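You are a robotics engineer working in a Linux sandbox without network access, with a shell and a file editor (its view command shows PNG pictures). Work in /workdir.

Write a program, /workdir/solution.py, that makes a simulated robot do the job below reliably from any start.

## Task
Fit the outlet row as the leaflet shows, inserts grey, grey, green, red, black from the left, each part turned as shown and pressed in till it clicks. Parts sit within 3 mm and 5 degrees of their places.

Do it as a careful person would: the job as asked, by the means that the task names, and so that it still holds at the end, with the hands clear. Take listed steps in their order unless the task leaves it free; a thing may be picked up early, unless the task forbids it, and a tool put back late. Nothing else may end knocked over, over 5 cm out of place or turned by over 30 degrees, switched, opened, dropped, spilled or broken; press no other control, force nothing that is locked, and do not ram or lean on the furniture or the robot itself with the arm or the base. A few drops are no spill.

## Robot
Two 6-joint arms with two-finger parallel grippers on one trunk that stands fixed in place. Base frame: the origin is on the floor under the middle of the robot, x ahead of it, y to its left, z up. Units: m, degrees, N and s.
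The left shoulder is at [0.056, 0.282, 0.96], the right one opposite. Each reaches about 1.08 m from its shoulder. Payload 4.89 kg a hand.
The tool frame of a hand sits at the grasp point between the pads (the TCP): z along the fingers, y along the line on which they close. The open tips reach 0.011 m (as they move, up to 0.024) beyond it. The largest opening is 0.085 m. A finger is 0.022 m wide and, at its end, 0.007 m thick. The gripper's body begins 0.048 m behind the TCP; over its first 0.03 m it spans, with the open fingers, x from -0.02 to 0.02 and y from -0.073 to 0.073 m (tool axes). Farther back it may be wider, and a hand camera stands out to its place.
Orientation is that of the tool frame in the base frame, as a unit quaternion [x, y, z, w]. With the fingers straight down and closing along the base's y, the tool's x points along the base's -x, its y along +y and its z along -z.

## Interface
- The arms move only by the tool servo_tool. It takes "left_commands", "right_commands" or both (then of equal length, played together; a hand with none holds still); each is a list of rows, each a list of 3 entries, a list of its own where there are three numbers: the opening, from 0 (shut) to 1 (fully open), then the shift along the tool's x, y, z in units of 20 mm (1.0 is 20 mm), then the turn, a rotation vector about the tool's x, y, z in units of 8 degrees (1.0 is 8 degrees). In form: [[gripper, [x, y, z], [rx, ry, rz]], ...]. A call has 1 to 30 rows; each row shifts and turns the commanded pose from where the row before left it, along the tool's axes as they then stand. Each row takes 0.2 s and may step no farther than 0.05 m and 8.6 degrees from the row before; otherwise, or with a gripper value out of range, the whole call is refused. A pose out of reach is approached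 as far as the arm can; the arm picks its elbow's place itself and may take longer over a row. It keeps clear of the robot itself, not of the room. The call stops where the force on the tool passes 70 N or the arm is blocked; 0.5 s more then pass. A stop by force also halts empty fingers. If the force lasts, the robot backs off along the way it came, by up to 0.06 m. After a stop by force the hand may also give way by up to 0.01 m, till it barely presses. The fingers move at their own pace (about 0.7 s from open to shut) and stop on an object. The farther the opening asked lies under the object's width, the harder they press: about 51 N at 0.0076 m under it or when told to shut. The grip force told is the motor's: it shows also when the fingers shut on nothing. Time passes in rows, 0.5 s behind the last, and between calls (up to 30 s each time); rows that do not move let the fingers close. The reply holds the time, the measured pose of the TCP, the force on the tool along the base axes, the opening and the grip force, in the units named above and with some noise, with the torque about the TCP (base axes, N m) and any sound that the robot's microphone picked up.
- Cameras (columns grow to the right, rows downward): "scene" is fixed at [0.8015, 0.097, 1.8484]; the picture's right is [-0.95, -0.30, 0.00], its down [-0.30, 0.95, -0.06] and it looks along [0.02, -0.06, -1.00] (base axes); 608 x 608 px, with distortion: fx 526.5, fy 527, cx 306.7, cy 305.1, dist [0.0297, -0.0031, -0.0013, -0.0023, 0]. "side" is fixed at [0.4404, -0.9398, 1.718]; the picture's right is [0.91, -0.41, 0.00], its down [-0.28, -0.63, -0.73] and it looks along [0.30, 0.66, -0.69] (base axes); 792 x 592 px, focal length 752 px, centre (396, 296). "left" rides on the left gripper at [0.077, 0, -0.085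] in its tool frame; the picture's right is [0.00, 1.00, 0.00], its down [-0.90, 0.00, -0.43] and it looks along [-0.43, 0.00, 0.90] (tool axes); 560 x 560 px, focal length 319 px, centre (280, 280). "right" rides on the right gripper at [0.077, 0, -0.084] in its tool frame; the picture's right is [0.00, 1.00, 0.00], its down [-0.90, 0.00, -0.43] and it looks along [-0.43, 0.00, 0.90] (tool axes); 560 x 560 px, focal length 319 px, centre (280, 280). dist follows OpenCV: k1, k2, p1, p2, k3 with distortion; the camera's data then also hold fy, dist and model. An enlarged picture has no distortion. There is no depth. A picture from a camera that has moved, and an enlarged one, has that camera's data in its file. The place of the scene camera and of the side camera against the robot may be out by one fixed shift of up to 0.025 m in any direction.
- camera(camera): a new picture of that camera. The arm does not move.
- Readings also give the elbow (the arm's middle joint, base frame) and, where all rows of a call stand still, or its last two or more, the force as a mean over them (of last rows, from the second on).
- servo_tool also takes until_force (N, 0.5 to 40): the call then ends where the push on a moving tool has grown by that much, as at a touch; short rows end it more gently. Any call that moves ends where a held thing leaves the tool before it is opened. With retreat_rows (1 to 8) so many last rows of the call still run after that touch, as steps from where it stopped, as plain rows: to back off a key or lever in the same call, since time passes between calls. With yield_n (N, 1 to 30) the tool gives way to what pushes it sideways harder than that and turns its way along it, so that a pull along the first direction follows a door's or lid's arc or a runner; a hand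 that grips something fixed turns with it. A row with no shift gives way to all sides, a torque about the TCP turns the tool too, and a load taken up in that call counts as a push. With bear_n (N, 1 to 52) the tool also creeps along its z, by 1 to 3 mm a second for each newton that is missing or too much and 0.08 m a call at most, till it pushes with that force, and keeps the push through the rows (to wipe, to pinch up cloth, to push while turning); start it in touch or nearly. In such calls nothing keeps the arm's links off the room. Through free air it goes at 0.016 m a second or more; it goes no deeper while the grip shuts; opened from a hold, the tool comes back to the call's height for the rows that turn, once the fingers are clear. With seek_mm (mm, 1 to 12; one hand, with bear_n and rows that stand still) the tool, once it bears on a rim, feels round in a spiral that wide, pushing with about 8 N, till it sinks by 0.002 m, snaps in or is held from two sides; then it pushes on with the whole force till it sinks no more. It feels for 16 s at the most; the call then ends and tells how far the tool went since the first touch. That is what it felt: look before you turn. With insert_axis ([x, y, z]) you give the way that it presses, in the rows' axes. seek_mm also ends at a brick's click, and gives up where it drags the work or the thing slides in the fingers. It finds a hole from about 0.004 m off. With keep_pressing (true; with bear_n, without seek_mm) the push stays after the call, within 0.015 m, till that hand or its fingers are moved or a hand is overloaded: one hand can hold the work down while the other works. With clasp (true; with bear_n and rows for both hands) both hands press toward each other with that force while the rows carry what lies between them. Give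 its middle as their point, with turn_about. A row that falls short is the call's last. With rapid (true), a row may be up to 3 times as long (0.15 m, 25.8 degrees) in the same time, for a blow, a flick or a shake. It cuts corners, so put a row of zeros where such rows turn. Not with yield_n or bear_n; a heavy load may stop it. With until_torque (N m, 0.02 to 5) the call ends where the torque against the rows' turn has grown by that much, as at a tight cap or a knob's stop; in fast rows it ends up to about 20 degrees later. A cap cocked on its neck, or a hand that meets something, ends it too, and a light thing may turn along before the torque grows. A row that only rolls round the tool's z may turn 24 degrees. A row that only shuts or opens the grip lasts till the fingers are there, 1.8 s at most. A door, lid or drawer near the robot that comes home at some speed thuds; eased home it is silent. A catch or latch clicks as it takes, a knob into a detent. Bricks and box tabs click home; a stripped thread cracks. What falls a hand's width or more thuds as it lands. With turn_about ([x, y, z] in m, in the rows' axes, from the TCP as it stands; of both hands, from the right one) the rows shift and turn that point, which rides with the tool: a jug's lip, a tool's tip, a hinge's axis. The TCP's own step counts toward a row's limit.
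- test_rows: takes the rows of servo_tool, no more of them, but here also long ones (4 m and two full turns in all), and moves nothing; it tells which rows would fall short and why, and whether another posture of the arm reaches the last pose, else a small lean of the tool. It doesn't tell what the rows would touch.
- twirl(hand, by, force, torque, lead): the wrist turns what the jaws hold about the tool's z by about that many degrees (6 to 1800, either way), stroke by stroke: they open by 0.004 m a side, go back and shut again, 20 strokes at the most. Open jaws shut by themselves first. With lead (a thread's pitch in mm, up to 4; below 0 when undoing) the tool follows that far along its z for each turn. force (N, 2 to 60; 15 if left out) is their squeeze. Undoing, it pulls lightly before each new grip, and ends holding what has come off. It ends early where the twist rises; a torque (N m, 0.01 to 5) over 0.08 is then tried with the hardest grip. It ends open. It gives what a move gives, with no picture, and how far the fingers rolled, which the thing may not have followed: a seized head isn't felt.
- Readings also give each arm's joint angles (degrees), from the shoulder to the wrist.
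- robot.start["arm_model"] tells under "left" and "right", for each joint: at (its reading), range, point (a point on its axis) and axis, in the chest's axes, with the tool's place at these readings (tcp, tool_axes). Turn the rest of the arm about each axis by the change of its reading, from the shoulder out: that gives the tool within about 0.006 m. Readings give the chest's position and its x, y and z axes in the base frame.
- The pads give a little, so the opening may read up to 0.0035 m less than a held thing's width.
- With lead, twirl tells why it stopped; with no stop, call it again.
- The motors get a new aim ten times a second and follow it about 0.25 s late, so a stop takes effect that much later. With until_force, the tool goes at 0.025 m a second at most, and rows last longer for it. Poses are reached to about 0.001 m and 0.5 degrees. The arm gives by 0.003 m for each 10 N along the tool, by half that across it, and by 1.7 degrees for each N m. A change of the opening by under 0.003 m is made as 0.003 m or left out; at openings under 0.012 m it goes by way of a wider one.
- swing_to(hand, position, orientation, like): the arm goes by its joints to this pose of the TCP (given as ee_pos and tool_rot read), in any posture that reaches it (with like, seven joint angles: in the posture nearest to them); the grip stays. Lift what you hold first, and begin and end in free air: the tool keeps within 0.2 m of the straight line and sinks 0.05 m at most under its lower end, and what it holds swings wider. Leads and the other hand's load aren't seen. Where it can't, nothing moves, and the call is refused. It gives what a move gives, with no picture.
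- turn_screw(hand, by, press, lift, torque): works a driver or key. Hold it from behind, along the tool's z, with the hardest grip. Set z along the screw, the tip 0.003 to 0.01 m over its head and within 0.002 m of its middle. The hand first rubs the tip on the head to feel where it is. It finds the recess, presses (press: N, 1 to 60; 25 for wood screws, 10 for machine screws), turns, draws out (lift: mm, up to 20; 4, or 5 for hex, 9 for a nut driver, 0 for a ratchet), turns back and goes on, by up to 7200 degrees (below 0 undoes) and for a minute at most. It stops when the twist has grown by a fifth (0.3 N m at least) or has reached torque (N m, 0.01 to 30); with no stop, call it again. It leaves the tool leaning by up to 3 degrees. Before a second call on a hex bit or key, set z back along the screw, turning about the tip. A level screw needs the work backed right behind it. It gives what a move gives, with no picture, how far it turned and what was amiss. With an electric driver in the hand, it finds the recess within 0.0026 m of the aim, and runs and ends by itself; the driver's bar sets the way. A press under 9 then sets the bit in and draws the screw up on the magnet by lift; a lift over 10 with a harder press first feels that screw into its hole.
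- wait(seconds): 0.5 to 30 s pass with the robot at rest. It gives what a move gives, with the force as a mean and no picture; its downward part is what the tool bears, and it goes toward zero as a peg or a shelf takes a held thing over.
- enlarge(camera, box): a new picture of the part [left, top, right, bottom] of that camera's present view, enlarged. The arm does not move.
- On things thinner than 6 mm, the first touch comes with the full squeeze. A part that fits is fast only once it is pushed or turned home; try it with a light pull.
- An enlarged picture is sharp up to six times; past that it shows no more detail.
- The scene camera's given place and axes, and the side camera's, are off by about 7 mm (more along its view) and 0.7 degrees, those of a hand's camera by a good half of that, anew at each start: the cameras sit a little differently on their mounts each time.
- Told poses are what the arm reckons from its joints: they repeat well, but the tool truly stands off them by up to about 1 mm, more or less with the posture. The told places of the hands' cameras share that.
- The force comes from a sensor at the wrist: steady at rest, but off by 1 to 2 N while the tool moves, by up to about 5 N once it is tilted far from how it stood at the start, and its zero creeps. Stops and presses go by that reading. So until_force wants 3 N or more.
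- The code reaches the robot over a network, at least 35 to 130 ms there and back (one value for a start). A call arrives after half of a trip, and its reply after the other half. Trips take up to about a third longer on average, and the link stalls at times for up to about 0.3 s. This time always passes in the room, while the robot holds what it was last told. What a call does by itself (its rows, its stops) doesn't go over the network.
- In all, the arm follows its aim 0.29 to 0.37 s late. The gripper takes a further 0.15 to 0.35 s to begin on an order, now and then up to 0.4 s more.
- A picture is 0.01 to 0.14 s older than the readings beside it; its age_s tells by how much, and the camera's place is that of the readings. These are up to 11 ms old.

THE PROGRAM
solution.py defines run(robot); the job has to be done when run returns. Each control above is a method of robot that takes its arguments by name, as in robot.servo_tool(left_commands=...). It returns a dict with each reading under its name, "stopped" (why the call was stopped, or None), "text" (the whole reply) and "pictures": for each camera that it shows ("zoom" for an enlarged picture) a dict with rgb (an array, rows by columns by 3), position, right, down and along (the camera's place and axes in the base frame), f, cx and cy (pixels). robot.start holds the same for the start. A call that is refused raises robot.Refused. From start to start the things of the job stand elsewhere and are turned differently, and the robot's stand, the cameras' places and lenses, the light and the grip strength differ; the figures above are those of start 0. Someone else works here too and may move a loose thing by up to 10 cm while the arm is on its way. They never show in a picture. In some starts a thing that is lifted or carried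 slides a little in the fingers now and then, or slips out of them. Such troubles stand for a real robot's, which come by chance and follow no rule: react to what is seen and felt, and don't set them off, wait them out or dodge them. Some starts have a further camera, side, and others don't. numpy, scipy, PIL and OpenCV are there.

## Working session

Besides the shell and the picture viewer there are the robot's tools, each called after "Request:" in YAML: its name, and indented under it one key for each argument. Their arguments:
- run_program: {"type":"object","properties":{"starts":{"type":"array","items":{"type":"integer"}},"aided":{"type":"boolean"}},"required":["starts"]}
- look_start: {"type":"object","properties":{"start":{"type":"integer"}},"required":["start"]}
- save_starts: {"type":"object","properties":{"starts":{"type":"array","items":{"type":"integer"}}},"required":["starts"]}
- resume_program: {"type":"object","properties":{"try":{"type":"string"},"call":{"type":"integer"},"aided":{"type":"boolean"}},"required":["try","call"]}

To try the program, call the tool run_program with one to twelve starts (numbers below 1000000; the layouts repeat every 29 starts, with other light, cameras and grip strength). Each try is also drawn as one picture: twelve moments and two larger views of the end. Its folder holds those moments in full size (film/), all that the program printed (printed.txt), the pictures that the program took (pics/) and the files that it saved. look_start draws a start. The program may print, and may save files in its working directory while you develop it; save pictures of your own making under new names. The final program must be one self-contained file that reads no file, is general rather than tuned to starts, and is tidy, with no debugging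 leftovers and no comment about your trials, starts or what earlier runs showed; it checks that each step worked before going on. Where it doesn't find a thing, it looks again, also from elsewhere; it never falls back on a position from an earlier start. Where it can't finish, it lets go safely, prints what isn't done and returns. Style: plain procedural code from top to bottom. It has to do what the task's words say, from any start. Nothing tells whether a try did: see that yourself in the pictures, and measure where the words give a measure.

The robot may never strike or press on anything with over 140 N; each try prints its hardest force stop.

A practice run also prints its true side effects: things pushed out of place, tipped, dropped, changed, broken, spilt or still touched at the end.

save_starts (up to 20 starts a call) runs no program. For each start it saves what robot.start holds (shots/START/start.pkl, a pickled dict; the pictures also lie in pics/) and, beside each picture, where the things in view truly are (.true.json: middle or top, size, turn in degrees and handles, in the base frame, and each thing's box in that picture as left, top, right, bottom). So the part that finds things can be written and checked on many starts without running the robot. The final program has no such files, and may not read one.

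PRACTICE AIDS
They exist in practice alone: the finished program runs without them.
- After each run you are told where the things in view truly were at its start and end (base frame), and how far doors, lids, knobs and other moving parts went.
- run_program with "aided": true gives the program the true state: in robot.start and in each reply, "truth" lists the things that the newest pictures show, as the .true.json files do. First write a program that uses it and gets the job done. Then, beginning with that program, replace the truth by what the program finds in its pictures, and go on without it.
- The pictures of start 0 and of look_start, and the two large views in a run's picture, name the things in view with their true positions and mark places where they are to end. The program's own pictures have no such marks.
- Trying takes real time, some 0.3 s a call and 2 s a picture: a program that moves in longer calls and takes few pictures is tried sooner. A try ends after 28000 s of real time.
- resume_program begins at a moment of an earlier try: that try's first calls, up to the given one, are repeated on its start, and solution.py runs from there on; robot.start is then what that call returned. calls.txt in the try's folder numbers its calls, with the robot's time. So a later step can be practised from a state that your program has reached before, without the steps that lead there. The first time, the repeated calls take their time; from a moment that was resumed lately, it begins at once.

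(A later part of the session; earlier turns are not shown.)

```bash
cd /workdir; cat src/a_model.py src/b_motion.py
```

```text
"""Fit the outlet row as the leaflet shows: boxes, inserts, jacks, frame, covers.

Lengths are in mm and angles in degrees; poses are 4 x 4 matrices in the base frame.
A part's origin is the middle of its underside and its x runs along the finished row.
"""
import itertools
import re
from collections import Counter

import cv2
import numpy as np
from numpy.linalg import inv, norm
from scipy.optimize import least_squares
from scipy.spatial.transform import Rotation


# ---------------------------------------------------------------- poses

def shift(x=0.0, y=0.0, z=0.0):
    pose = np.eye(4)
    pose[:3, 3] = x, y, z
    return pose


def twist(move, rotation):
    pose = shift(*move)
    pose[:3, :3] = Rotation.from_rotvec(rotation, degrees=True).as_matrix()
    return pose


def turn(x=0.0, y=0.0, z=0.0):
    return twist((0, 0, 0), (x, y, z))


def placed(pose, points):
    return np.asarray(points, float) @ pose[:3, :3].T + pose[:3, 3]


def offset(start, end):
    """Shift and rotation vector from one pose to another, in the first one's axes."""
    step = inv(start) @ end
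    return step[:3, 3], Rotation.from_matrix(step[:3, :3]).as_rotvec(degrees=True)


def heading(pose):
    return np.degrees(np.arctan2(pose[1, 0], pose[0, 0]))


def slant(pose):
    return np.degrees(np.arccos(np.clip(pose[2, 2], -1, 1)))


def level(pose):
    """The level pose at the same place that is headed like the most nearly level of the pose's axes."""
    x, y, _ = pose[:3, np.abs(pose[2, :3]).argmin()]
    return shift(*pose[:3, 3]) @ turn(z=np.degrees(np.arctan2(y, x)))


def apart(a, b):
    return norm(a[:2, 3] - b[:2, 3])


def block(xs, ys, zs):
    return np.array(list(itertools.product(xs, ys, zs)), float)


# ---------------------------------------------------------------- the parts
# An edge sample is x, y, z, the outward normal's x and y, a tone and a wall. The tone is 1 where
# the outside is the brighter, -1 where it is the darker and 0 where it may be either. A wall is
# the height of the face below the edge (below 0 in a hole): where it shows, its foot is the outline.

def rectangle(width, depth, z, tone, x=0.0, y=0.0):
    samples = []
    for nx, ny in ((1, 0), (0, 1), (-1, 0), (0, -1)):
        side = depth if nx else width
        for s in np.linspace(-0.42, 0.42, int(np.clip(side / 4, 3, 40))) * side:
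            samples.append([x + nx * width / 2 - ny * s, y + ny * depth / 2 + nx * s, z, nx, ny, tone, 0])
    return np.array(samples)


def circle(diameter, z, tone, x=0.0, y=0.0):
    angles = np.linspace(0, 2 * np.pi, 12 if diameter < 20 else 24, endpoint=False)
    return np.array([[x + np.cos(a) * diameter / 2, y + np.sin(a) * diameter / 2, z,
                      np.cos(a), np.sin(a), tone, 0] for a in angles])


def uprights(width, depth, low, high):
    """The edges that run up a block's corners; they have no outward normal."""
    heights = np.linspace(low, high, max(3, int((high - low) / 4)) + 2)[1:-1]
    return np.pad(block((-width / 2, width / 2), (-depth / 2, depth / 2), heights), ((0, 0), (0, 4)))


def tangents(edges):
    return np.c_[-edges[:, 4], edges[:, 3], ~edges[:, 3:5].any(1)]


def both(shape, *size, x=0.0, y=0.0):
    return np.vstack([shape(*size, x, y), shape(*size, -x, -y)])


def moved(edges, x=0.0, z=0.0):
    return edges + [x, 0, z, 0, 0, 0, 0]


def walled(edges, wall):
    return edges + [0, 0, 0, 0, 0, 0, wall]


SLOT_X = [-142.0, -71.0, 0.0, 71.0, 142.0]
POCKET_X = [-10.5, 10.5]
ROW = ["grey", "grey", "green", "red", "black"]
PANEL_TOP = 51.7
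STEPS = ([("box", None, SLOT_X[slot]) for slot in (2, 1, 3, 0, 4)]
         + [("insert", colour, x) for colour, x in zip(ROW, SLOT_X)]
         + [("jack", None, SLOT_X[4] + x) for x in POCKET_X]
         + [("frame", None, 0.0)]
         + [("cover", colour, x) for colour, x in zip(ROW, SLOT_X)])
# The panel's top plate, as strips (x, y, width, depth) round its five openings.
STRIPS = ([(x, 0, 31, 110) for x in (-189.5, 189.5)] + [(x + 35.5, 0, 7, 110) for x in SLOT_X[:-1]]
          + [(0, y, 410, 23) for y in (-43.5, 43.5)])

BOARD = np.vstack([rectangle(409.8, 110.1, PANEL_TOP, -1),
                   both(circle, 7.5, PANEL_TOP, 1, x=195, y=45),
                   both(circle, 7.5, PANEL_TOP, 1, x=195, y=-45)])
OPENING = rectangle(63.9, 63.9, PANEL_TOP, 1)

SIZE = {"panel": (410, 110, PANEL_TOP), "box": (69.3, 69.3, 44), "insert": (69, 69, 36.6),
        "jack": (15, 17, 16.2), "frame": (367, 83, 12.4), "cover": (55, 55, 13.3)}
OUTLINE = {
    "panel": np.vstack([BOARD] + [moved(OPENING, x) for x in SLOT_X]),
    "box": np.vstack([rectangle(68.9, 68.9, 44, 0), rectangle(57.2, 57.2, 44, 0)]),
    "insert": np.vstack([rectangle(68.9, 68.9, 27.7, 0), rectangle(55.5, 55.5, 27.7, 1),
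                         both(rectangle, 14, 3, 27.7, 1, y=31), both(rectangle, 3, 14, 27.7, 1, x=31)]),
    "jack": np.vstack([rectangle(15, 17, 16.2, 0), rectangle(11.7, 9.1, 16.2, 1)]),
    "frame": np.vstack([rectangle(366.6, 82.3, 12.4, 0)] + [rectangle(56.2, 56.2, 12.4, 0, x) for x in SLOT_X]),
    "cover": walled(rectangle(54.8, 54.8, 13.3, -1), 13.3)}
# What tells a part's top from its other sides, tells the inserts and their covers apart and shows how they are turned.
MARKS = {
    "box": {None: rectangle(68.9, 68.9, 44, 0)},
    "jack": {None: rectangle(11.7, 9.1, 16.2, 1)},
    "frame": {None: OUTLINE["frame"]},
    "insert": {"grey": both(circle, 6, 30.3, 1, x=9.5),
               "green": both(rectangle, 11.6, 4.4, 37, 1, y=9),
               "red": both(circle, 6.7, 41.8, 1, x=12.5),
               "black": both(rectangle, 15.4, 17.4, 36.4, 0, x=10.5)},
    "cover": {"grey": np.vstack([both(circle, 5.9, 2.2, 1, x=9.5), walled(circle(36, 13.3, 1), -5.5)]),
              "green": walled(both(rectangle, 14.8, 7.9, 13.3, 1, y=9), -1.7),
              "red": walled(both(circle, 14, 13.3, 1, x=12.5), -5.5),
              "black": walled(both(rectangle, 17, 19, 13.3, 1, x=10.5), -5.5)}}
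# For parts that lie any way up: the blocks (width, depth, bottom, top) they are made of, and their edges all round.
SOLIDS = {"box": [(57, 57, 0, 4), (63, 63, 4, 42), (69, 69, 42, 44)],
          "insert": [(44, 44, 0, 5), (49.6, 49.6, 5, 25.7), (69, 69, 25.7, 27.7), (44.5, 44.5, 27.7, 36.6)],
          "jack": [(12.7, 14.7, 0, 2), (15, 17, 2, 16.2)],
          "frame": [(366.6, 82.3, 0, 12.4)], "cover": [(54.8, 54.8, 0, 13.3)]}
HOLLOW = rectangle(47, 47, 0, 1)
UNDERSIDE = {
    "box": [rectangle(57, 57, 0, 0), rectangle(63, 63, 4, 0), uprights(63, 63, 4, 42), rectangle(69, 69, 42, 0)],
    "insert": [rectangle(44, 44, 0, 0), rectangle(49.6, 49.6, 5, 0), uprights(49.6, 49.6, 5, 25.7),
               rectangle(69, 69, 25.7, 0), rectangle(44.5, 44.5, 36.6, 0)],
    "jack": [rectangle(12.7, 14.7, 0, 0), rectangle(15, 17, 2, 0), uprights(15, 17, 2, 16.2)],
    "frame": [moved(OUTLINE["frame"], z=-12.4)],
    "cover": [rectangle(54.8, 54.8, 0, 0), uprights(54.8, 54.8, 0, 13.3), HOLLOW]}
WIRE = {kind: np.vstack([OUTLINE[kind], *UNDERSIDE[kind]]) * (1, 1, 1, 1, 1, 0, 0) for kind in SOLIDS}


def facing(kind, eyes):
    """Which of its edge samples a part does not itself hide, for each eye given in the part's frame."""
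    points = WIRE[kind][:, :3]
    rays, free = eyes[..., None, :] - points + 1e-6, True
    for width, depth, low, high in SOLIDS[kind]:
        walls = [(corner - points) / rays for corner in np.add([(-width / 2, -depth / 2, low), (width / 2, depth / 2, high)], [[0.5], [-0.5]])]
        free &= np.maximum(np.minimum(*walls).max(-1), 0) > np.maximum(*walls).min(-1)
    return free


def middle_of(kind, pose):
    return placed(pose, (0, 0, SIZE[kind][2] / 2))


def tipped(part):
    return slant(part["pose"]) > 35 and part["kind"] != "frame"


def lowest(kind, pose):
    """The height of a part's lowest corner."""
    return min(placed(pose, block((-width / 2, width / 2), (-depth / 2, depth / 2), (low, high)))[:, 2].min()
               for width, depth, low, high in SOLIDS[kind])


def edges_of(part):
    kind, colour = part["kind"], part["colour"]
    return np.vstack([OUTLINE[kind], MARKS[kind][colour]]) if colour else OUTLINE[kind]


def corners_of(part):
    width, depth, height = SIZE[part["kind"]]
    return placed(part["pose"], block((-width / 2, width / 2), (-depth / 2, depth / 2), (0, height)))


# ---------------------------------------------------------------- the hands

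SIDE = {"left": 1, "right": -1}
OTHER = {"left": "right", "right": "left"}
SHOULDER = np.array([56.0, 282.0])
DOWN = turn(y=180)
FULL_OPENING = 85.0
LENS = np.array([77.0, 0.0, -85.0])
LENS_AXIS = np.array([-0.43, 0.0, 0.903])


def tip(opening):
    """How far the fingertips reach beyond the TCP."""
    return np.interp(opening, (0, 22, 45, 55, 69, 80, 85), (24.3, 24.4, 22.3, 20.5, 17.2, 13.3, 11.0))


def hand_blocks(opening):
    """Convex pieces of the fingers and the palm, as corner points in the tool frame."""
    inner, end = opening / 2, tip(opening)
    pieces = [block((-20, 20), (-38, 38), (-80, -53))]
    for side in (1, -1):
        knuckle = block((-14, 14), (side * (inner + 3), side * (inner + 31)), (end - 58, end - 46))
        pieces += [block((-11, 11), (side * inner, side * (inner + 8)), (end - 38, end)),
                   np.vstack([knuckle, block((-11, 11), (side * inner, side * (inner + 8)), (end - 11,))]),
                   np.vstack([knuckle, block((-20, 20), (side * 10, side * 68), (-80,))])]
    return pieces


def hand_points(opening):
    """Points all over the hand, its camera and wrist included, in the tool frame."""
    pieces = hand_blocks(opening) + [block((62, 92), (-20, 20), (-105, -78)), block((-65, 40), (-38, 38), (-110, -80)),
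                                     block((-42, 42), (-42, 42), (-285, -110))]
    return np.vstack([np.linspace(a, b, 9) for piece in pieces for a, b in itertools.combinations(piece, 2)])

# ---------------------------------------------------------------- moving

class Trouble(Exception):
    """A step did not go as it should."""


class Gone(Trouble):
    """A part was looked for everywhere in vain, so that it is no use trying again."""


cell = {}


def begin(robot):
    cell.clear()
    cell.update(robot=robot, start=robot.start, reply=robot.start, jaws={}, mount={}, lens={}, panel={}, bench={}, leaflet={},
                to_do=list(STEPS), loose=[], fitted=[], load=None, lost=None, bumps=[], latched=False)
    for hand in SIDE:
        cell["jaws"][hand] = FULL_OPENING
        cell["mount"][hand] = np.eye(4)
        cell["lens"][hand] = inv(tool(hand)) @ told_lens(robot.start["pictures"][hand])


def ask(control, **arguments):
    """Call the robot, and listen whether the part in work snaps in or pops out again."""
    try:
        reply = getattr(cell["robot"], control)(**arguments)
    except cell["robot"].Refused as refusal:
        raise Trouble(f"the robot refused a call: {refusal}")
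    for row in reply["text"].split("\n"):
        for sound in re.findall("snap|click|pop", row) if row.startswith("heard") else []:
            cell["latched"] = sound != "pop"
    return reply


def tool(hand):
    pose = shift(*np.multiply(cell["reply"][hand + "_ee_pos"], 1000))
    pose[:3, :3] = Rotation.from_quat(cell["reply"][hand + "_tool_rot"]).as_matrix()
    return pose


def opening(hand):
    return cell["reply"][hand + "_grip_width"] * 1000


def holding(hand):
    return cell["reply"][hand + "_gripper_force"] > 5 and opening(hand) > 5


def elbow_bend(hand, pose):
    """How far the elbow is bent with the tool at the pose; 0 if that cannot be reached with the forearm well above the tool."""
    model = cell["start"]["arm_model"][hand]
    chest = shift(*np.multiply(cell["start"]["chest position"], 1000))
    axes, points = np.array(model["axis"]), np.array(model["point"]) * 1000
    home = shift(*np.multiply(model["tcp"], 1000))
    home[:3, :3] = np.transpose(model["tool_axes"])
    low, high = np.transpose(model["range"])
    angles = np.array(model["at"], float)
    for _ in range(25):
        link, lines, pivots = chest, [], []
        turns = Rotation.from_rotvec(axes * (angles - model["at"])[:, None], degrees=True).as_matrix()
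        for axis, point, rotation in zip(axes, points, turns):
            lines.append(link[:3, :3] @ axis)
            pivots.append(placed(link, point))
            joint = shift(*(point - rotation @ point))
            joint[:3, :3] = rotation
            link = link @ joint
        now = link @ home
        spin = Rotation.from_matrix(pose[:3, :3] @ now[:3, :3].T).as_rotvec()
        error = np.r_[pose[:3, 3] - now[:3, 3], 300 * spin]
        if norm(error) < 0.5:
            return angles[3] if abs(angles[6]) < high[6] - 5 and pivots[4][2] > pose[2, 3] + 95 else 0
        slope = np.hstack([np.cross(lines, now[:3, 3] - np.array(pivots)), 300 * np.array(lines)]).T
        step = np.degrees(slope.T @ np.linalg.solve(slope @ slope.T + 10 * np.eye(6), error))
        angles = np.clip(angles + step * min(1, 25 / np.abs(step).max()), low, high)
    return 0


def reachable(hand, *poses, bend=17):
    return all(elbow_bend(hand, pose) > bend for pose in poses)


def drawn_in(hand, pose):
    """The pose, moved toward the shoulder as far as the arm needs in order to reach it."""
    way = np.r_[SHOULDER * (1, SIDE[hand]) - pose[:2, 3], 0]
    nearer = (shift(*way * distance / norm(way)) @ pose for distance in range(0, 100, 5))
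    return next((near for near in nearer if reachable(hand, near)), pose)


def servo(hand, poses, **options):
    """Play one row for each pose. Tells whether a force that was asked for ended the call."""
    rows = []
    for last, pose in zip([tool(hand)] + poses, poses):
        move, rotation = offset(last, pose)
        rows.append([cell["jaws"][hand] / FULL_OPENING, (move / 20).tolist(), (rotation / 8).tolist()])
    cell["reply"] = ask("servo_tool", **{hand + "_commands": rows}, **options)
    stop = cell["reply"]["stopped"] or ""
    if "left the tool" in stop:
        if cell["load"]:
            raise slipped()
    elif stop and "as was asked" not in stop and "bear_n" not in options:
        raise Trouble(stop)
    return "as was asked" in stop


def line(start, end, step=40.0):
    """Evenly spaced poses after start up to end; the wrist turns through the base's heading."""
    swing = heading(end @ DOWN) - heading(start @ DOWN)
    lean = Rotation.from_matrix((turn(z=swing) @ start)[:3, :3].T @ end[:3, :3]).as_rotvec(degrees=True)
    way = end[:3, 3] - start[:3, 3]
    count = max(1, int(np.ceil(max(norm(way) / step, (abs(swing) + norm(lean)) / 8))))
    poses = []
    for share in np.arange(1, count + 1) / count:
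        pose = turn(z=swing * share) @ start @ turn(*lean * share)
        pose[:3, 3] = start[:3, 3] + way * share
        poses.append(pose)
    return poses


def go(hand, *stations, jaws=None, step=40.0):
    """Move through free air by way of the stations and come to rest at the last."""
    if jaws is not None:
        cell["jaws"][hand] = float(np.clip(jaws, 0, FULL_OPENING))
    poses = [tool(hand)]
    for station in stations:
        poses += line(poses[-1], station, step)
    poses = poses[1:] + [poses[-1]]
    for first in range(0, len(poses), 30):
        servo(hand, poses[first:first + 30])
    if apart(tool(hand), stations[-1]) > 15:
        raise Trouble("the arm does not get there")


def set_jaws(hand, jaws):
    cell["jaws"][hand] = float(np.clip(jaws, 0, FULL_OPENING))
    servo(hand, [tool(hand)] * 3)


def line_up(hand, goal, within=0.8, twisted=0.8):
    """Go to a pose nearby and take out the error that the arm leaves over."""
    go(hand, goal, step=25)
    for _ in range(5):
        move, rotation = offset(tool(hand), goal)
        miss = goal[:3, :3] @ move
        if norm(miss[:2]) < within and abs(miss[2]) < 1.5 and norm(rotation[:2]) < 0.7 and abs(rotation[2]) < twisted:
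            return
        go(hand, tool(hand) @ twist(move * (0.7 if norm(move) < 1 else 1), rotation))
    if norm(offset(tool(hand), goal)[0]) > 3:
        raise Trouble("the arm does not get there")


def sink(hand, depth, force=4.0, step=2.0, up=(0, 0, 1)):
    """Move down by the depth, or till the force is met; tells whether it was."""
    end = shift(*np.multiply(up, -depth)) @ tool(hand)
    return servo(hand, line(tool(hand), end, max(step, depth / 29)), until_force=force)


def rise(hand, height, jaws=None):
    """Go straight up, also out of a push that the arm has given way to."""
    goal = tool(hand)[2, 3] + height
    for _ in range(3):
        if goal - tool(hand)[2, 3] > 3:
            go(hand, shift(z=goal - tool(hand)[2, 3]) @ tool(hand), jaws=jaws, step=25)


def park_pose(hand):
    return shift(520, SIDE[hand] * 430, 1000) @ DOWN
```

```bash
cd /workdir; cat src/c_vision.py; cat src/f_fit.py src/g_run.py
```

```text
# ---------------------------------------------------------------- seeing

def told_lens(picture):
    pose = shift(*np.multiply(picture["position"], 1000))
    axes = np.transpose([picture["right"], picture["down"], picture["along"]])
    pose[:3, :3] = Rotation.from_matrix(axes).as_matrix()
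    return pose


def view_of(picture, hand):
    told = told_lens(picture)
    view = dict(hand=hand, told=told, pose=told @ cell["mount"][hand], f=picture["f"],
                centre=np.array([picture["cx"], picture["cy"]]) - 0.5,
                image=cv2.GaussianBlur(picture["rgb"].astype(np.float32), (0, 0), 0.8),
                hidden=np.zeros(picture["rgb"].shape[:2], np.uint8))
    for piece in hand_blocks(opening(hand)):
        hide(view, placed(tool(hand), piece))
    return view


def look(hand):
    return view_of(ask("camera", camera=hand)["pictures"][hand], hand)


def look_closely(hand, points):
    """An enlarged picture that holds the points."""
    first = cell["start"]["pictures"][hand]
    wide = dict(pose=tool(hand) @ cell["lens"][hand] @ cell["mount"][hand],
                f=first["f"], centre=np.array([first["cx"], first["cy"]]))
    pixels, size = project(wide, points)[0], first["rgb"].shape[0]
    half = np.clip(np.ptp(pixels, axis=0).max() / 2 + 12, size / 12, size / 2)
    middle = np.clip((pixels.min(0) + pixels.max(0)) / 2, half, size - half)
    box = [int(round(v)) for v in np.r_[middle - half, middle + half]]
    return view_of(ask("enlarge", camera=hand, box=box)["pictures"]["zoom"], hand)


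def project(view, points):
    local = placed(inv(view["pose"]), points)
    depth = np.maximum(local[..., 2], 1.0)
    return local[..., :2] / depth[..., None] * view["f"] + view["centre"], depth


def hide(view, corners):
    """Mark what a convex body covers in the picture."""
    hull = cv2.convexHull(np.clip(project(view, corners)[0], -20000, 20000).astype(np.int32))
    cv2.fillConvexPoly(view["hidden"], hull, 1)
    cv2.polylines(view["hidden"], [hull], True, 1, 7)


def sample(image, pixels, border=0):
    pixels = np.atleast_3d(pixels.astype(np.float32)) if pixels.ndim > 2 else pixels.astype(np.float32)[None]
    return cv2.remap(image, pixels, None, cv2.INTER_LINEAR, borderValue=border)


def in_sight(view, points):
    return sample(view["hidden"], project(view, points)[0], 1)[0] == 0


def trace(view, edges, pose, reach):
    """Look for each edge sample within the reach. Gives the samples' places, for each the normal of the plane
    through the lens and the edge found and its gap from that plane, and which were in sight and which found."""
    points = placed(pose, edges[:, :3])
    outward = edges[:, 3:5] @ pose[:3, :2].T
    wall_shows = ((view["pose"][:3, 3] - points) * outward).sum(1) * edges[:, 6] > 0
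    points = points - np.outer(wall_shows * np.abs(edges[:, 6]), pose[:3, 2])
    pixels, depth = project(view, points)
    along = project(view, points + 0.1 * tangents(edges) @ pose[:3, :3].T)[0] - pixels
    along /= norm(along, axis=1)[:, None] + 1e-9
    across = along[:, ::-1] * [1, -1]
    across[((project(view, points + 0.1 * outward)[0] - pixels) * across).sum(1) < 0] *= -1
    span = max(2, int(round(reach * view["f"] / np.median(depth))))
    steps = np.arange(-span - 2, span + 3)
    strip = pixels[:, None] + across[:, None] * steps[:, None]
    profile = sum(sample(view["image"], strip + side * along[:, None]) for side in (-1.5, 0, 1.5)) / 3
    change = (profile[:, 2:] - profile[:, :-2]) / 2
    strength = np.where(edges[:, 5:6] * change.sum(2) < 0, 0, norm(change, axis=2))
    middle, before, after = strength[:, 1:-1], strength[:, :-2], strength[:, 2:]
    peaks = np.where((middle >= before) & (middle >= after), middle, 0)
    best = np.arange(len(edges)), (peaks * np.exp(-(steps[2:-2] / span) ** 2)).argmax(1)
    bend = np.minimum(before[best] + after[best] - 2 * middle[best], -1e-6)
    found_at = pixels + across * (steps[2:-2][best[1]] + (before[best] - after[best]) / (2 * bend))[:, None]
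    rays = np.c_[(found_at - view["centre"]) / view["f"], np.ones(len(edges))]
    planes = np.cross(rays, np.c_[along, np.zeros(len(edges))]) @ view["pose"][:3, :3].T
    planes /= norm(planes, axis=1)[:, None] + 1e-9
    seen = ~sample(view["hidden"], strip, 1).any(1)
    gaps = ((points - view["pose"][:3, 3]) * planes).sum(1)
    return points, planes, gaps, seen, seen & (peaks[best] > 2.5 + 0.012 * profile.mean((1, 2)))


def grain(view, pose):
    """The distance from an edge that still counts as lying on it."""
    return 0.25 + 0.6 * norm(pose[:3, 3] - view["pose"][:3, 3]) / view["f"]


def support(view, edges, pose, slack=1.0):
    """The share of the edge samples in sight that the picture bears out, in the worse of the two directions."""
    near = slack * grain(view, pose)
    gaps, seen, found = trace(view, edges, pose, 1.5 * near)[2:]
    on_edge = found & (np.abs(gaps) < near)
    lengthwise = np.abs(edges[:, 3]) < np.abs(edges[:, 4])
    return min(on_edge[group].sum() / max(seen[group].sum(), 0.4 * min(group.sum(), 60), 1)
               for group in (lengthwise, ~lengthwise))


# How far a fit may leave its first guess: in x, y, z, and turning about them.
LYING = (10, 10, 0.05, 0.01, 0.01, 10)
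LEVEL = (10, 10, 10, 0.01, 0.01, 10)
FREE = (10, 10, 10, 5, 5, 10)


def fit(view, edges, guess, freedom, reach=3.0, *more):
    """The pose near the guess at which the edges lie on those in the picture; more pairs of view and edges may follow."""
    pose, near = guess, grain(view, guess)
    stiffness = 1 / np.square(freedom)
    for span in np.geomspace(max(reach, near), near, 6):
        traces = [trace(*pair, pose, span) for pair in ((view, edges), *more)]
        points, planes, gaps, _, found = map(np.concatenate, zip(*traces))
        points, planes, gaps = points[found], planes[found], gaps[found]
        slope = np.c_[planes, np.radians(np.cross(points - pose[:3, 3], planes))]
        slope = np.c_[slope[:, :3] @ pose[:3, :3], slope[:, 3:] @ pose[:3, :3]]
        drift, step = np.r_[offset(guess, pose)], np.zeros(6)
        for scale in span * np.array([1, 0.5, 0.25, 0.2, 0.2]):
            weight = 1 / (scale ** 2 + (gaps + slope @ step) ** 2)
            step = -np.linalg.solve(slope.T @ (slope * weight[:, None]) + np.diag(stiffness),
                                    slope.T @ (weight * gaps) + stiffness * drift)
        pose = pose @ twist(step[:3], step[3:])
    return pose


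def best_fit(view, edges, guesses, freedom, reach):
    return max((fit(view, edges, guess, freedom, reach) for guess in guesses), key=lambda pose: support(view, edges, pose))


def edge_field(view, pixels, blur):
    """On a grid of pixels: the edges, as vectors at twice their normals' angles, and where the picture is hidden."""
    flat = np.log(sample(cv2.GaussianBlur(view["image"], (0, 0), blur), pixels) + 25)
    dx, dy = cv2.Sobel(flat, -1, 1, 0, scale=1 / 8), cv2.Sobel(flat, -1, 0, 1, scale=1 / 8)
    field = np.dstack([(dx * dx - dy * dy).sum(2), 2 * (dx * dy).sum(2)])
    field /= norm(field, axis=2, keepdims=True) + 0.003
    hidden = cv2.dilate(sample(view["hidden"], pixels, 1), np.ones((3, 3))) > 0
    field[hidden] = 0
    return field, hidden


def propose(view, edges, floor, span, yaws, count, grid=1.5):
    """Scores and likely poses of a flat outline whose part lies on the floor, within the span round its origin."""
    steps = np.arange(-span, span + grid, grid)
    xs, ys = np.meshgrid(steps, steps)
    pixels = project(view, placed(floor, np.dstack([xs, ys, np.full_like(xs, edges[0, 2])])))[0]
    blur = 0.4 * grid * view["f"] / (view["pose"][2, 3] - floor[2, 3])
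    field = cv2.split(cv2.GaussianBlur(edge_field(view, pixels, blur)[0], (0, 0), 0.7))
    radius = int(norm(edges[:, :2], axis=1).max() / grid) + 2
    scores = []
    for yaw in yaws:
        cells = np.round(placed(turn(z=yaw), edges[:, :3])[:, 1::-1] / grid).astype(int) + radius
        doubled = 2 * (np.arctan2(edges[:, 4], edges[:, 3]) + np.radians(yaw))
        score = 0
        for layer, weights in zip(field, (np.cos(doubled), np.sin(doubled))):
            kernel = np.zeros((2 * radius + 1,) * 2, np.float32)
            np.add.at(kernel, tuple(cells.T), weights / len(edges))
            score = score + cv2.filter2D(layer, -1, kernel, borderType=cv2.BORDER_CONSTANT)
        scores.append(score)
    best, which = np.max(scores, 0), np.argmax(scores, 0)
    poses = []
    for _ in range(count):
        row, column = np.unravel_index(best.argmax(), best.shape)
        poses.append((best[row, column], floor @ shift(steps[column], steps[row]) @ turn(z=yaws[which[row, column]])))
        cv2.circle(best, (int(column), int(row)), max(3, min(radius // 2, 20)), -1, -1)
    return poses



# ---------------------------------------------------------------- fitting

# A part's underside above the bench when it is home, how far above that it first meets what takes
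# it, and how far above it rests before it is pressed.
SEAT = {"box": 9.8, "insert": 27.9, "jack": 58.2, "frame": 56.2, "cover": 58.2}
ENTRY = {"box": 42.0, "insert": 26.2, "jack": 6.2, "frame": 13.0, "cover": 10.4}
PROUD = {"box": 1.3, "insert": 1.3, "jack": 4.4, "frame": 1.3, "cover": 1.3}
# How far above its seat it may be let go, and how far the hand that puts it in may lean.
LET_GO = {"box": 16.0, "insert": 16.0, "jack": 5.0, "frame": 10.5, "cover": 7.9}
MOST_LEAN = {"box": 25, "insert": 20, "jack": 10, "frame": 30, "cover": 10}


def receiver(kind, x):
    """The edges that show where a part goes, in the panel's frame."""
    slot = min(SLOT_X, key=lambda slot: abs(slot - x))
    if kind == "box":
        empty = [step[2] for step in cell["to_do"] if step[0] == "box"]
        return np.vstack([BOARD] + [moved(OPENING, x) if x in empty else moved(OUTLINE["box"], x, SEAT["box"]) for x in SLOT_X])
    if kind == "insert":
        return moved(OUTLINE["box"], slot, SEAT["box"])
    if kind == "jack":
        return moved(edges_of({"kind": "insert", "colour": "black"}), slot, SEAT["insert"])
    if kind == "frame":
        return np.vstack([moved(edges_of({"kind": "insert", "colour": colour}), x, SEAT["insert"]) for colour, x in zip(ROW, SLOT_X)])
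    return moved(OUTLINE["frame"], 0, SEAT["frame"])


def see_goal(goal):
    """Where the held part has to go, as seen by the camera that also sees it in the fingers."""
    hand, part, held = (cell["load"][key] for key in ("hand", "part", "held"))
    kind, nominal = part["kind"], cell["panel"][hand] @ goal
    width = {"box": 90, "frame": 180}.get(kind, 44)
    view = look_closely(hand, placed(nominal, block((-width, width), (-50, 50), (ENTRY[kind],))))
    if kind == "frame":
        bars = [block((-184, 184), (y - 7, y + 7), (0, 12.4)) for y in (-34.8, 34.8)]
        bars += [block((x - 7.5, x + 7.5), (-41, 41), (0, 12.4)) for x in np.arange(-177.5, 178, 71)]
        for bar in bars:
            hide(view, placed(tool(hand) @ held, bar))
    else:
        hide(view, corners_of({**part, "pose": tool(hand) @ held}))
    edges = moved(receiver(kind, goal[0, 3]), -goal[0, 3], -goal[2, 3])
    edges = edges[in_sight(view, placed(nominal, edges[:, :3]))]
    if len(edges) < 12:
        return nominal
    pose = fit(view, edges, nominal, LYING if kind == "jack" else (10, 10, 0.05, 0.01, 0.01, 0.01), 2.5)
    note("goal", vec(np.r_[offset(nominal, pose)][[0, 1, 5]], 2), round(support(view, edges, pose), 2))
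    return pose if apart(pose, nominal) < 2.5 else nominal


def put_in(goal):
    """Lower the held part into its place, feeling for the way in where it meets the rim, and let go."""
    hand, part, grip = (cell["load"][key] for key in ("hand", "part", "grip"))
    kind, nominal = part["kind"], cell["panel"][hand] @ goal
    above = shift(z=ENTRY[kind] + (12 if kind == "jack" else 20)) @ nominal @ grip["pose"]
    go(hand, lifted(hand, nominal, grip), above)
    for attempt in range(4):
        see_held()
        end = see_goal(goal)
        aim = end @ inv(cell["load"]["held"])
        line_up(hand, shift(z=ENTRY[kind] + 4) @ aim, 0.45, 0.25 if kind in ("insert", "frame") else 0.6)
        sink(hand, ENTRY[kind] + 6, 5)
        short = tool(hand)[2, 3] - aim[2, 3]
        note("left over", round(short, 1), "of", ENTRY[kind], vec(np.r_[offset(aim, tool(hand))]))
        if kind == "jack" or (attempt and short > LET_GO[kind]):
            servo(hand, [tool(hand)] * 3, bear_n=40 if kind == "jack" else 10, seek_mm=3, insert_axis=(-tool(hand)[2, :3]).tolist())
            short = tool(hand)[2, 3] - aim[2, 3]
            note("left over", round(short, 1), vec(tool(hand)[:3, 3] - aim[:3, 3]))
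        if cell["latched"] or short < LET_GO[kind]:
            let_go(30)
            part["pose"] = shift(z=PROUD[kind]) @ end
            return hand
        go(hand, shift(z=above[2, 3] - tool(hand)[2, 3]) @ tool(hand), above)
    raise Trouble(f"the {kind} does not go in")


def straighten(hand, part, goal):
    """Turn an insert that lies in its box square with the row; once latched it would stay askew and bar the frame."""
    for _ in range(7):
        seen = inspect(hand, "insert", part["pose"], [part["colour"]])
        if not seen:
            raise lost(part, "the insert does not lie in its box")
        part["pose"] = seen["pose"]
        askew = heading(inv(cell["panel"][hand] @ goal) @ part["pose"])
        note("askew", round(askew, 2))
        if abs(askew) < 0.3 or cell["latched"]:
            break
        hand = drag(hand, part, part["pose"] @ turn(z=-askew) @ inv(part["pose"]))
        set_jaws(hand, 75)
    return hand


def press(hand, part):
    """Press the part, ever harder, till it clicks."""
    hand, excess = touch(hand, part)
    heights = [tool(hand)[2, 3]]
    if excess > 2.5:
        raise lost(part, f"the {part['kind']} does not lie in its place")
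    for force in (18, 28, 38, 46, 52):
        if not cell["latched"]:
            servo(hand, [tool(hand)] * 4, bear_n=force)
            heights.append(tool(hand)[2, 3])
    part["presses"] = part.get("presses", 0) + 1
    lift_off(hand)
    note("press", hand, vec(excess + np.array(heights) - heights[0]), "click" if cell["latched"] else "NO CLICK")


def find(kind, colour, goal):
    """The loose part of this kind that is nearest to the goal."""
    search([(kind, colour)], tool(hand_at_work()))
    parts = [part for part in cell["loose"] if (part["kind"], part["colour"]) == (kind, colour)]
    if not parts:
        raise Gone(f"no {kind} was found")
    return min(parts, key=lambda part: apart(part["pose"], cell["panel"]["left"] @ goal))


def lies_at(part, goal):
    """Whether the part lies in its place, so that it only wants pressing."""
    move, rotation = offset(cell["panel"]["left"] @ goal, part["pose"])
    askew = (rotation[2] + 45) % 90 - 45 if part["kind"] == "box" else rotation[2]
    return norm(move[:2]) < 3 and move[2] < PROUD[part["kind"]] + 2 and slant(part["pose"]) < 3 and abs(askew) < 8


def bring(part, goal):
    """Take the part to its place, first making it easier to get at if need be. Gives the hand that did."""
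    kind = part["kind"]
    if lies_at(part, goal):
        return hand_at_work()
    for _ in range(4):
        covered = on_bench(part) and slant(part["pose"]) < 4 and gap_to_panel(part) < 1
        way = None if covered else plan(part, goal, MOST_LEAN[kind])
        if way:
            note("direct", way[0], way[1]["lean"], fmt(way[2] @ way[1]["pose"] @ DOWN))
            pick(way[0], part, *way[1:])
            return put_in(goal)
        if not covered and relay(part, goal):
            continue
        if not on_bench(part):
            way = (cell["panel"]["left"] @ goal - part["pose"])[:2, 3]
            drag(hand_at_work(), part, shift(*way * 15 / max(norm(way), 15)))
            raise lost(part, f"the {kind} was stuck on the panel")
        slide_clear(part)
    raise Trouble(f"the {kind} cannot be brought to its place")


def recover(kind):
    """Find a part that was lost, get jacks out from under the panel, and roll parts upright that are wanted or in the way."""
    for _ in range(8):
        if cell["lost"]:
            track_down(cell["lost"])
        awkward = [part for part in cell["loose"] if in_tunnel(part) or (tipped(part) and (part["kind"] == kind or not on_bench(part)))]
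        if not awkward:
            return
        part = awkward[0]
        if in_tunnel(part):
            fish_out(part)
        elif not roll(part, part["pose"]) and not (part["kind"] == "jack" and roll(part, as_if_upright(part))):
            slide_clear(part)
            mislay(part)
    raise Trouble(f"the {part['kind']} does not come upright")


def fit_next():
    """Fit the part that is next in turn, or raise Trouble."""
    kind, colour, x = cell["to_do"][0]
    recover(kind)
    goal = shift(x, 0, SEAT[kind])
    part = find(kind, colour, goal)
    hand = bring(part, goal)
    if kind == "insert":
        hand = straighten(hand, part, goal)
    if not cell["latched"]:
        press(hand, part)
    if not cell["latched"]:
        # Parts that look alike may each latch in one place only: offer it the next one.
        if kind in ("insert", "jack") and [step[:2] for step in cell["to_do"][1:2]] == [(kind, colour)]:
            cell["to_do"][:2] = cell["to_do"][1::-1]
            part["pose"][2, 3] = (cell["panel"][hand] @ goal)[2, 3]
        raise Trouble(f"the {kind} did not click")
    forget(part)
    cell["fitted"].append({**part, "pose": cell["panel"][hand] @ goal})
    cell["to_do"].pop(0)
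    cell.update(latched=False, bumps=[])


# ---------------------------------------------------------------- the job

def prepare():
    """Measure the panel with each hand and map the loose parts."""
    for hand in SIDE:
        go(hand, park_pose(hand))
    for hand in SIDE:
        if hand not in cell["leaflet"]:
            measure_panel(hand)
            measure_leaflet(hand)
            survey(hand, SURVEY)
            go(hand, park_pose(hand))
    search(list(missing()), cell["panel"]["left"])


def back_off():
    """After trouble: set down what is held, and bring the hand up clear of the work."""
    hand = hand_at_work()
    if cell["load"]:
        rise(hand, max(10, carry_height(hand) - (tool(hand) @ cell["load"]["held"])[2, 3]))
        set_aside()
    elif holding(hand):
        set_jaws(hand, opening(hand) + 6)
    clear = carry_height(hand) + 50 if hand in cell["panel"] else park_pose(hand)[2, 3]
    rise(hand, clear - tool(hand)[2, 3])


def withdraw():
    """Lower what is still held till it rests, let go of it, and take both hands off the bench."""
    if cell["load"]:
        sink(cell["load"]["hand"], 150, 5, 3)
        let_go(60)
    for hand in SIDE:
        rise(hand, park_pose(hand)[2, 3] - tool(hand)[2, 3])
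        go(hand, park_pose(hand), jaws=FULL_OPENING)


def persist(step, tries, remedy=None):
    """Carry out a step, with the remedy after each trouble. Tells whether it went through."""
    for _ in range(tries):
        try:
            step()
            return True
        except Trouble as trouble:
            print(f"Trouble: {trouble}.")
            if remedy:
                persist(remedy, 3)
            if isinstance(trouble, Gone):
                break
    return False


def run(robot):
    begin(robot)
    going = persist(prepare, 3, back_off)
    while going and cell["to_do"]:
        going = persist(fit_next, 12, back_off)
    persist(withdraw, 3)
    left_over = [f"{colour} {kind}" if colour else kind for kind, colour, _ in cell["to_do"]]
    print(f"Not fitted: {', '.join(left_over)}." if left_over else "The row is complete: every part clicked home.")
```

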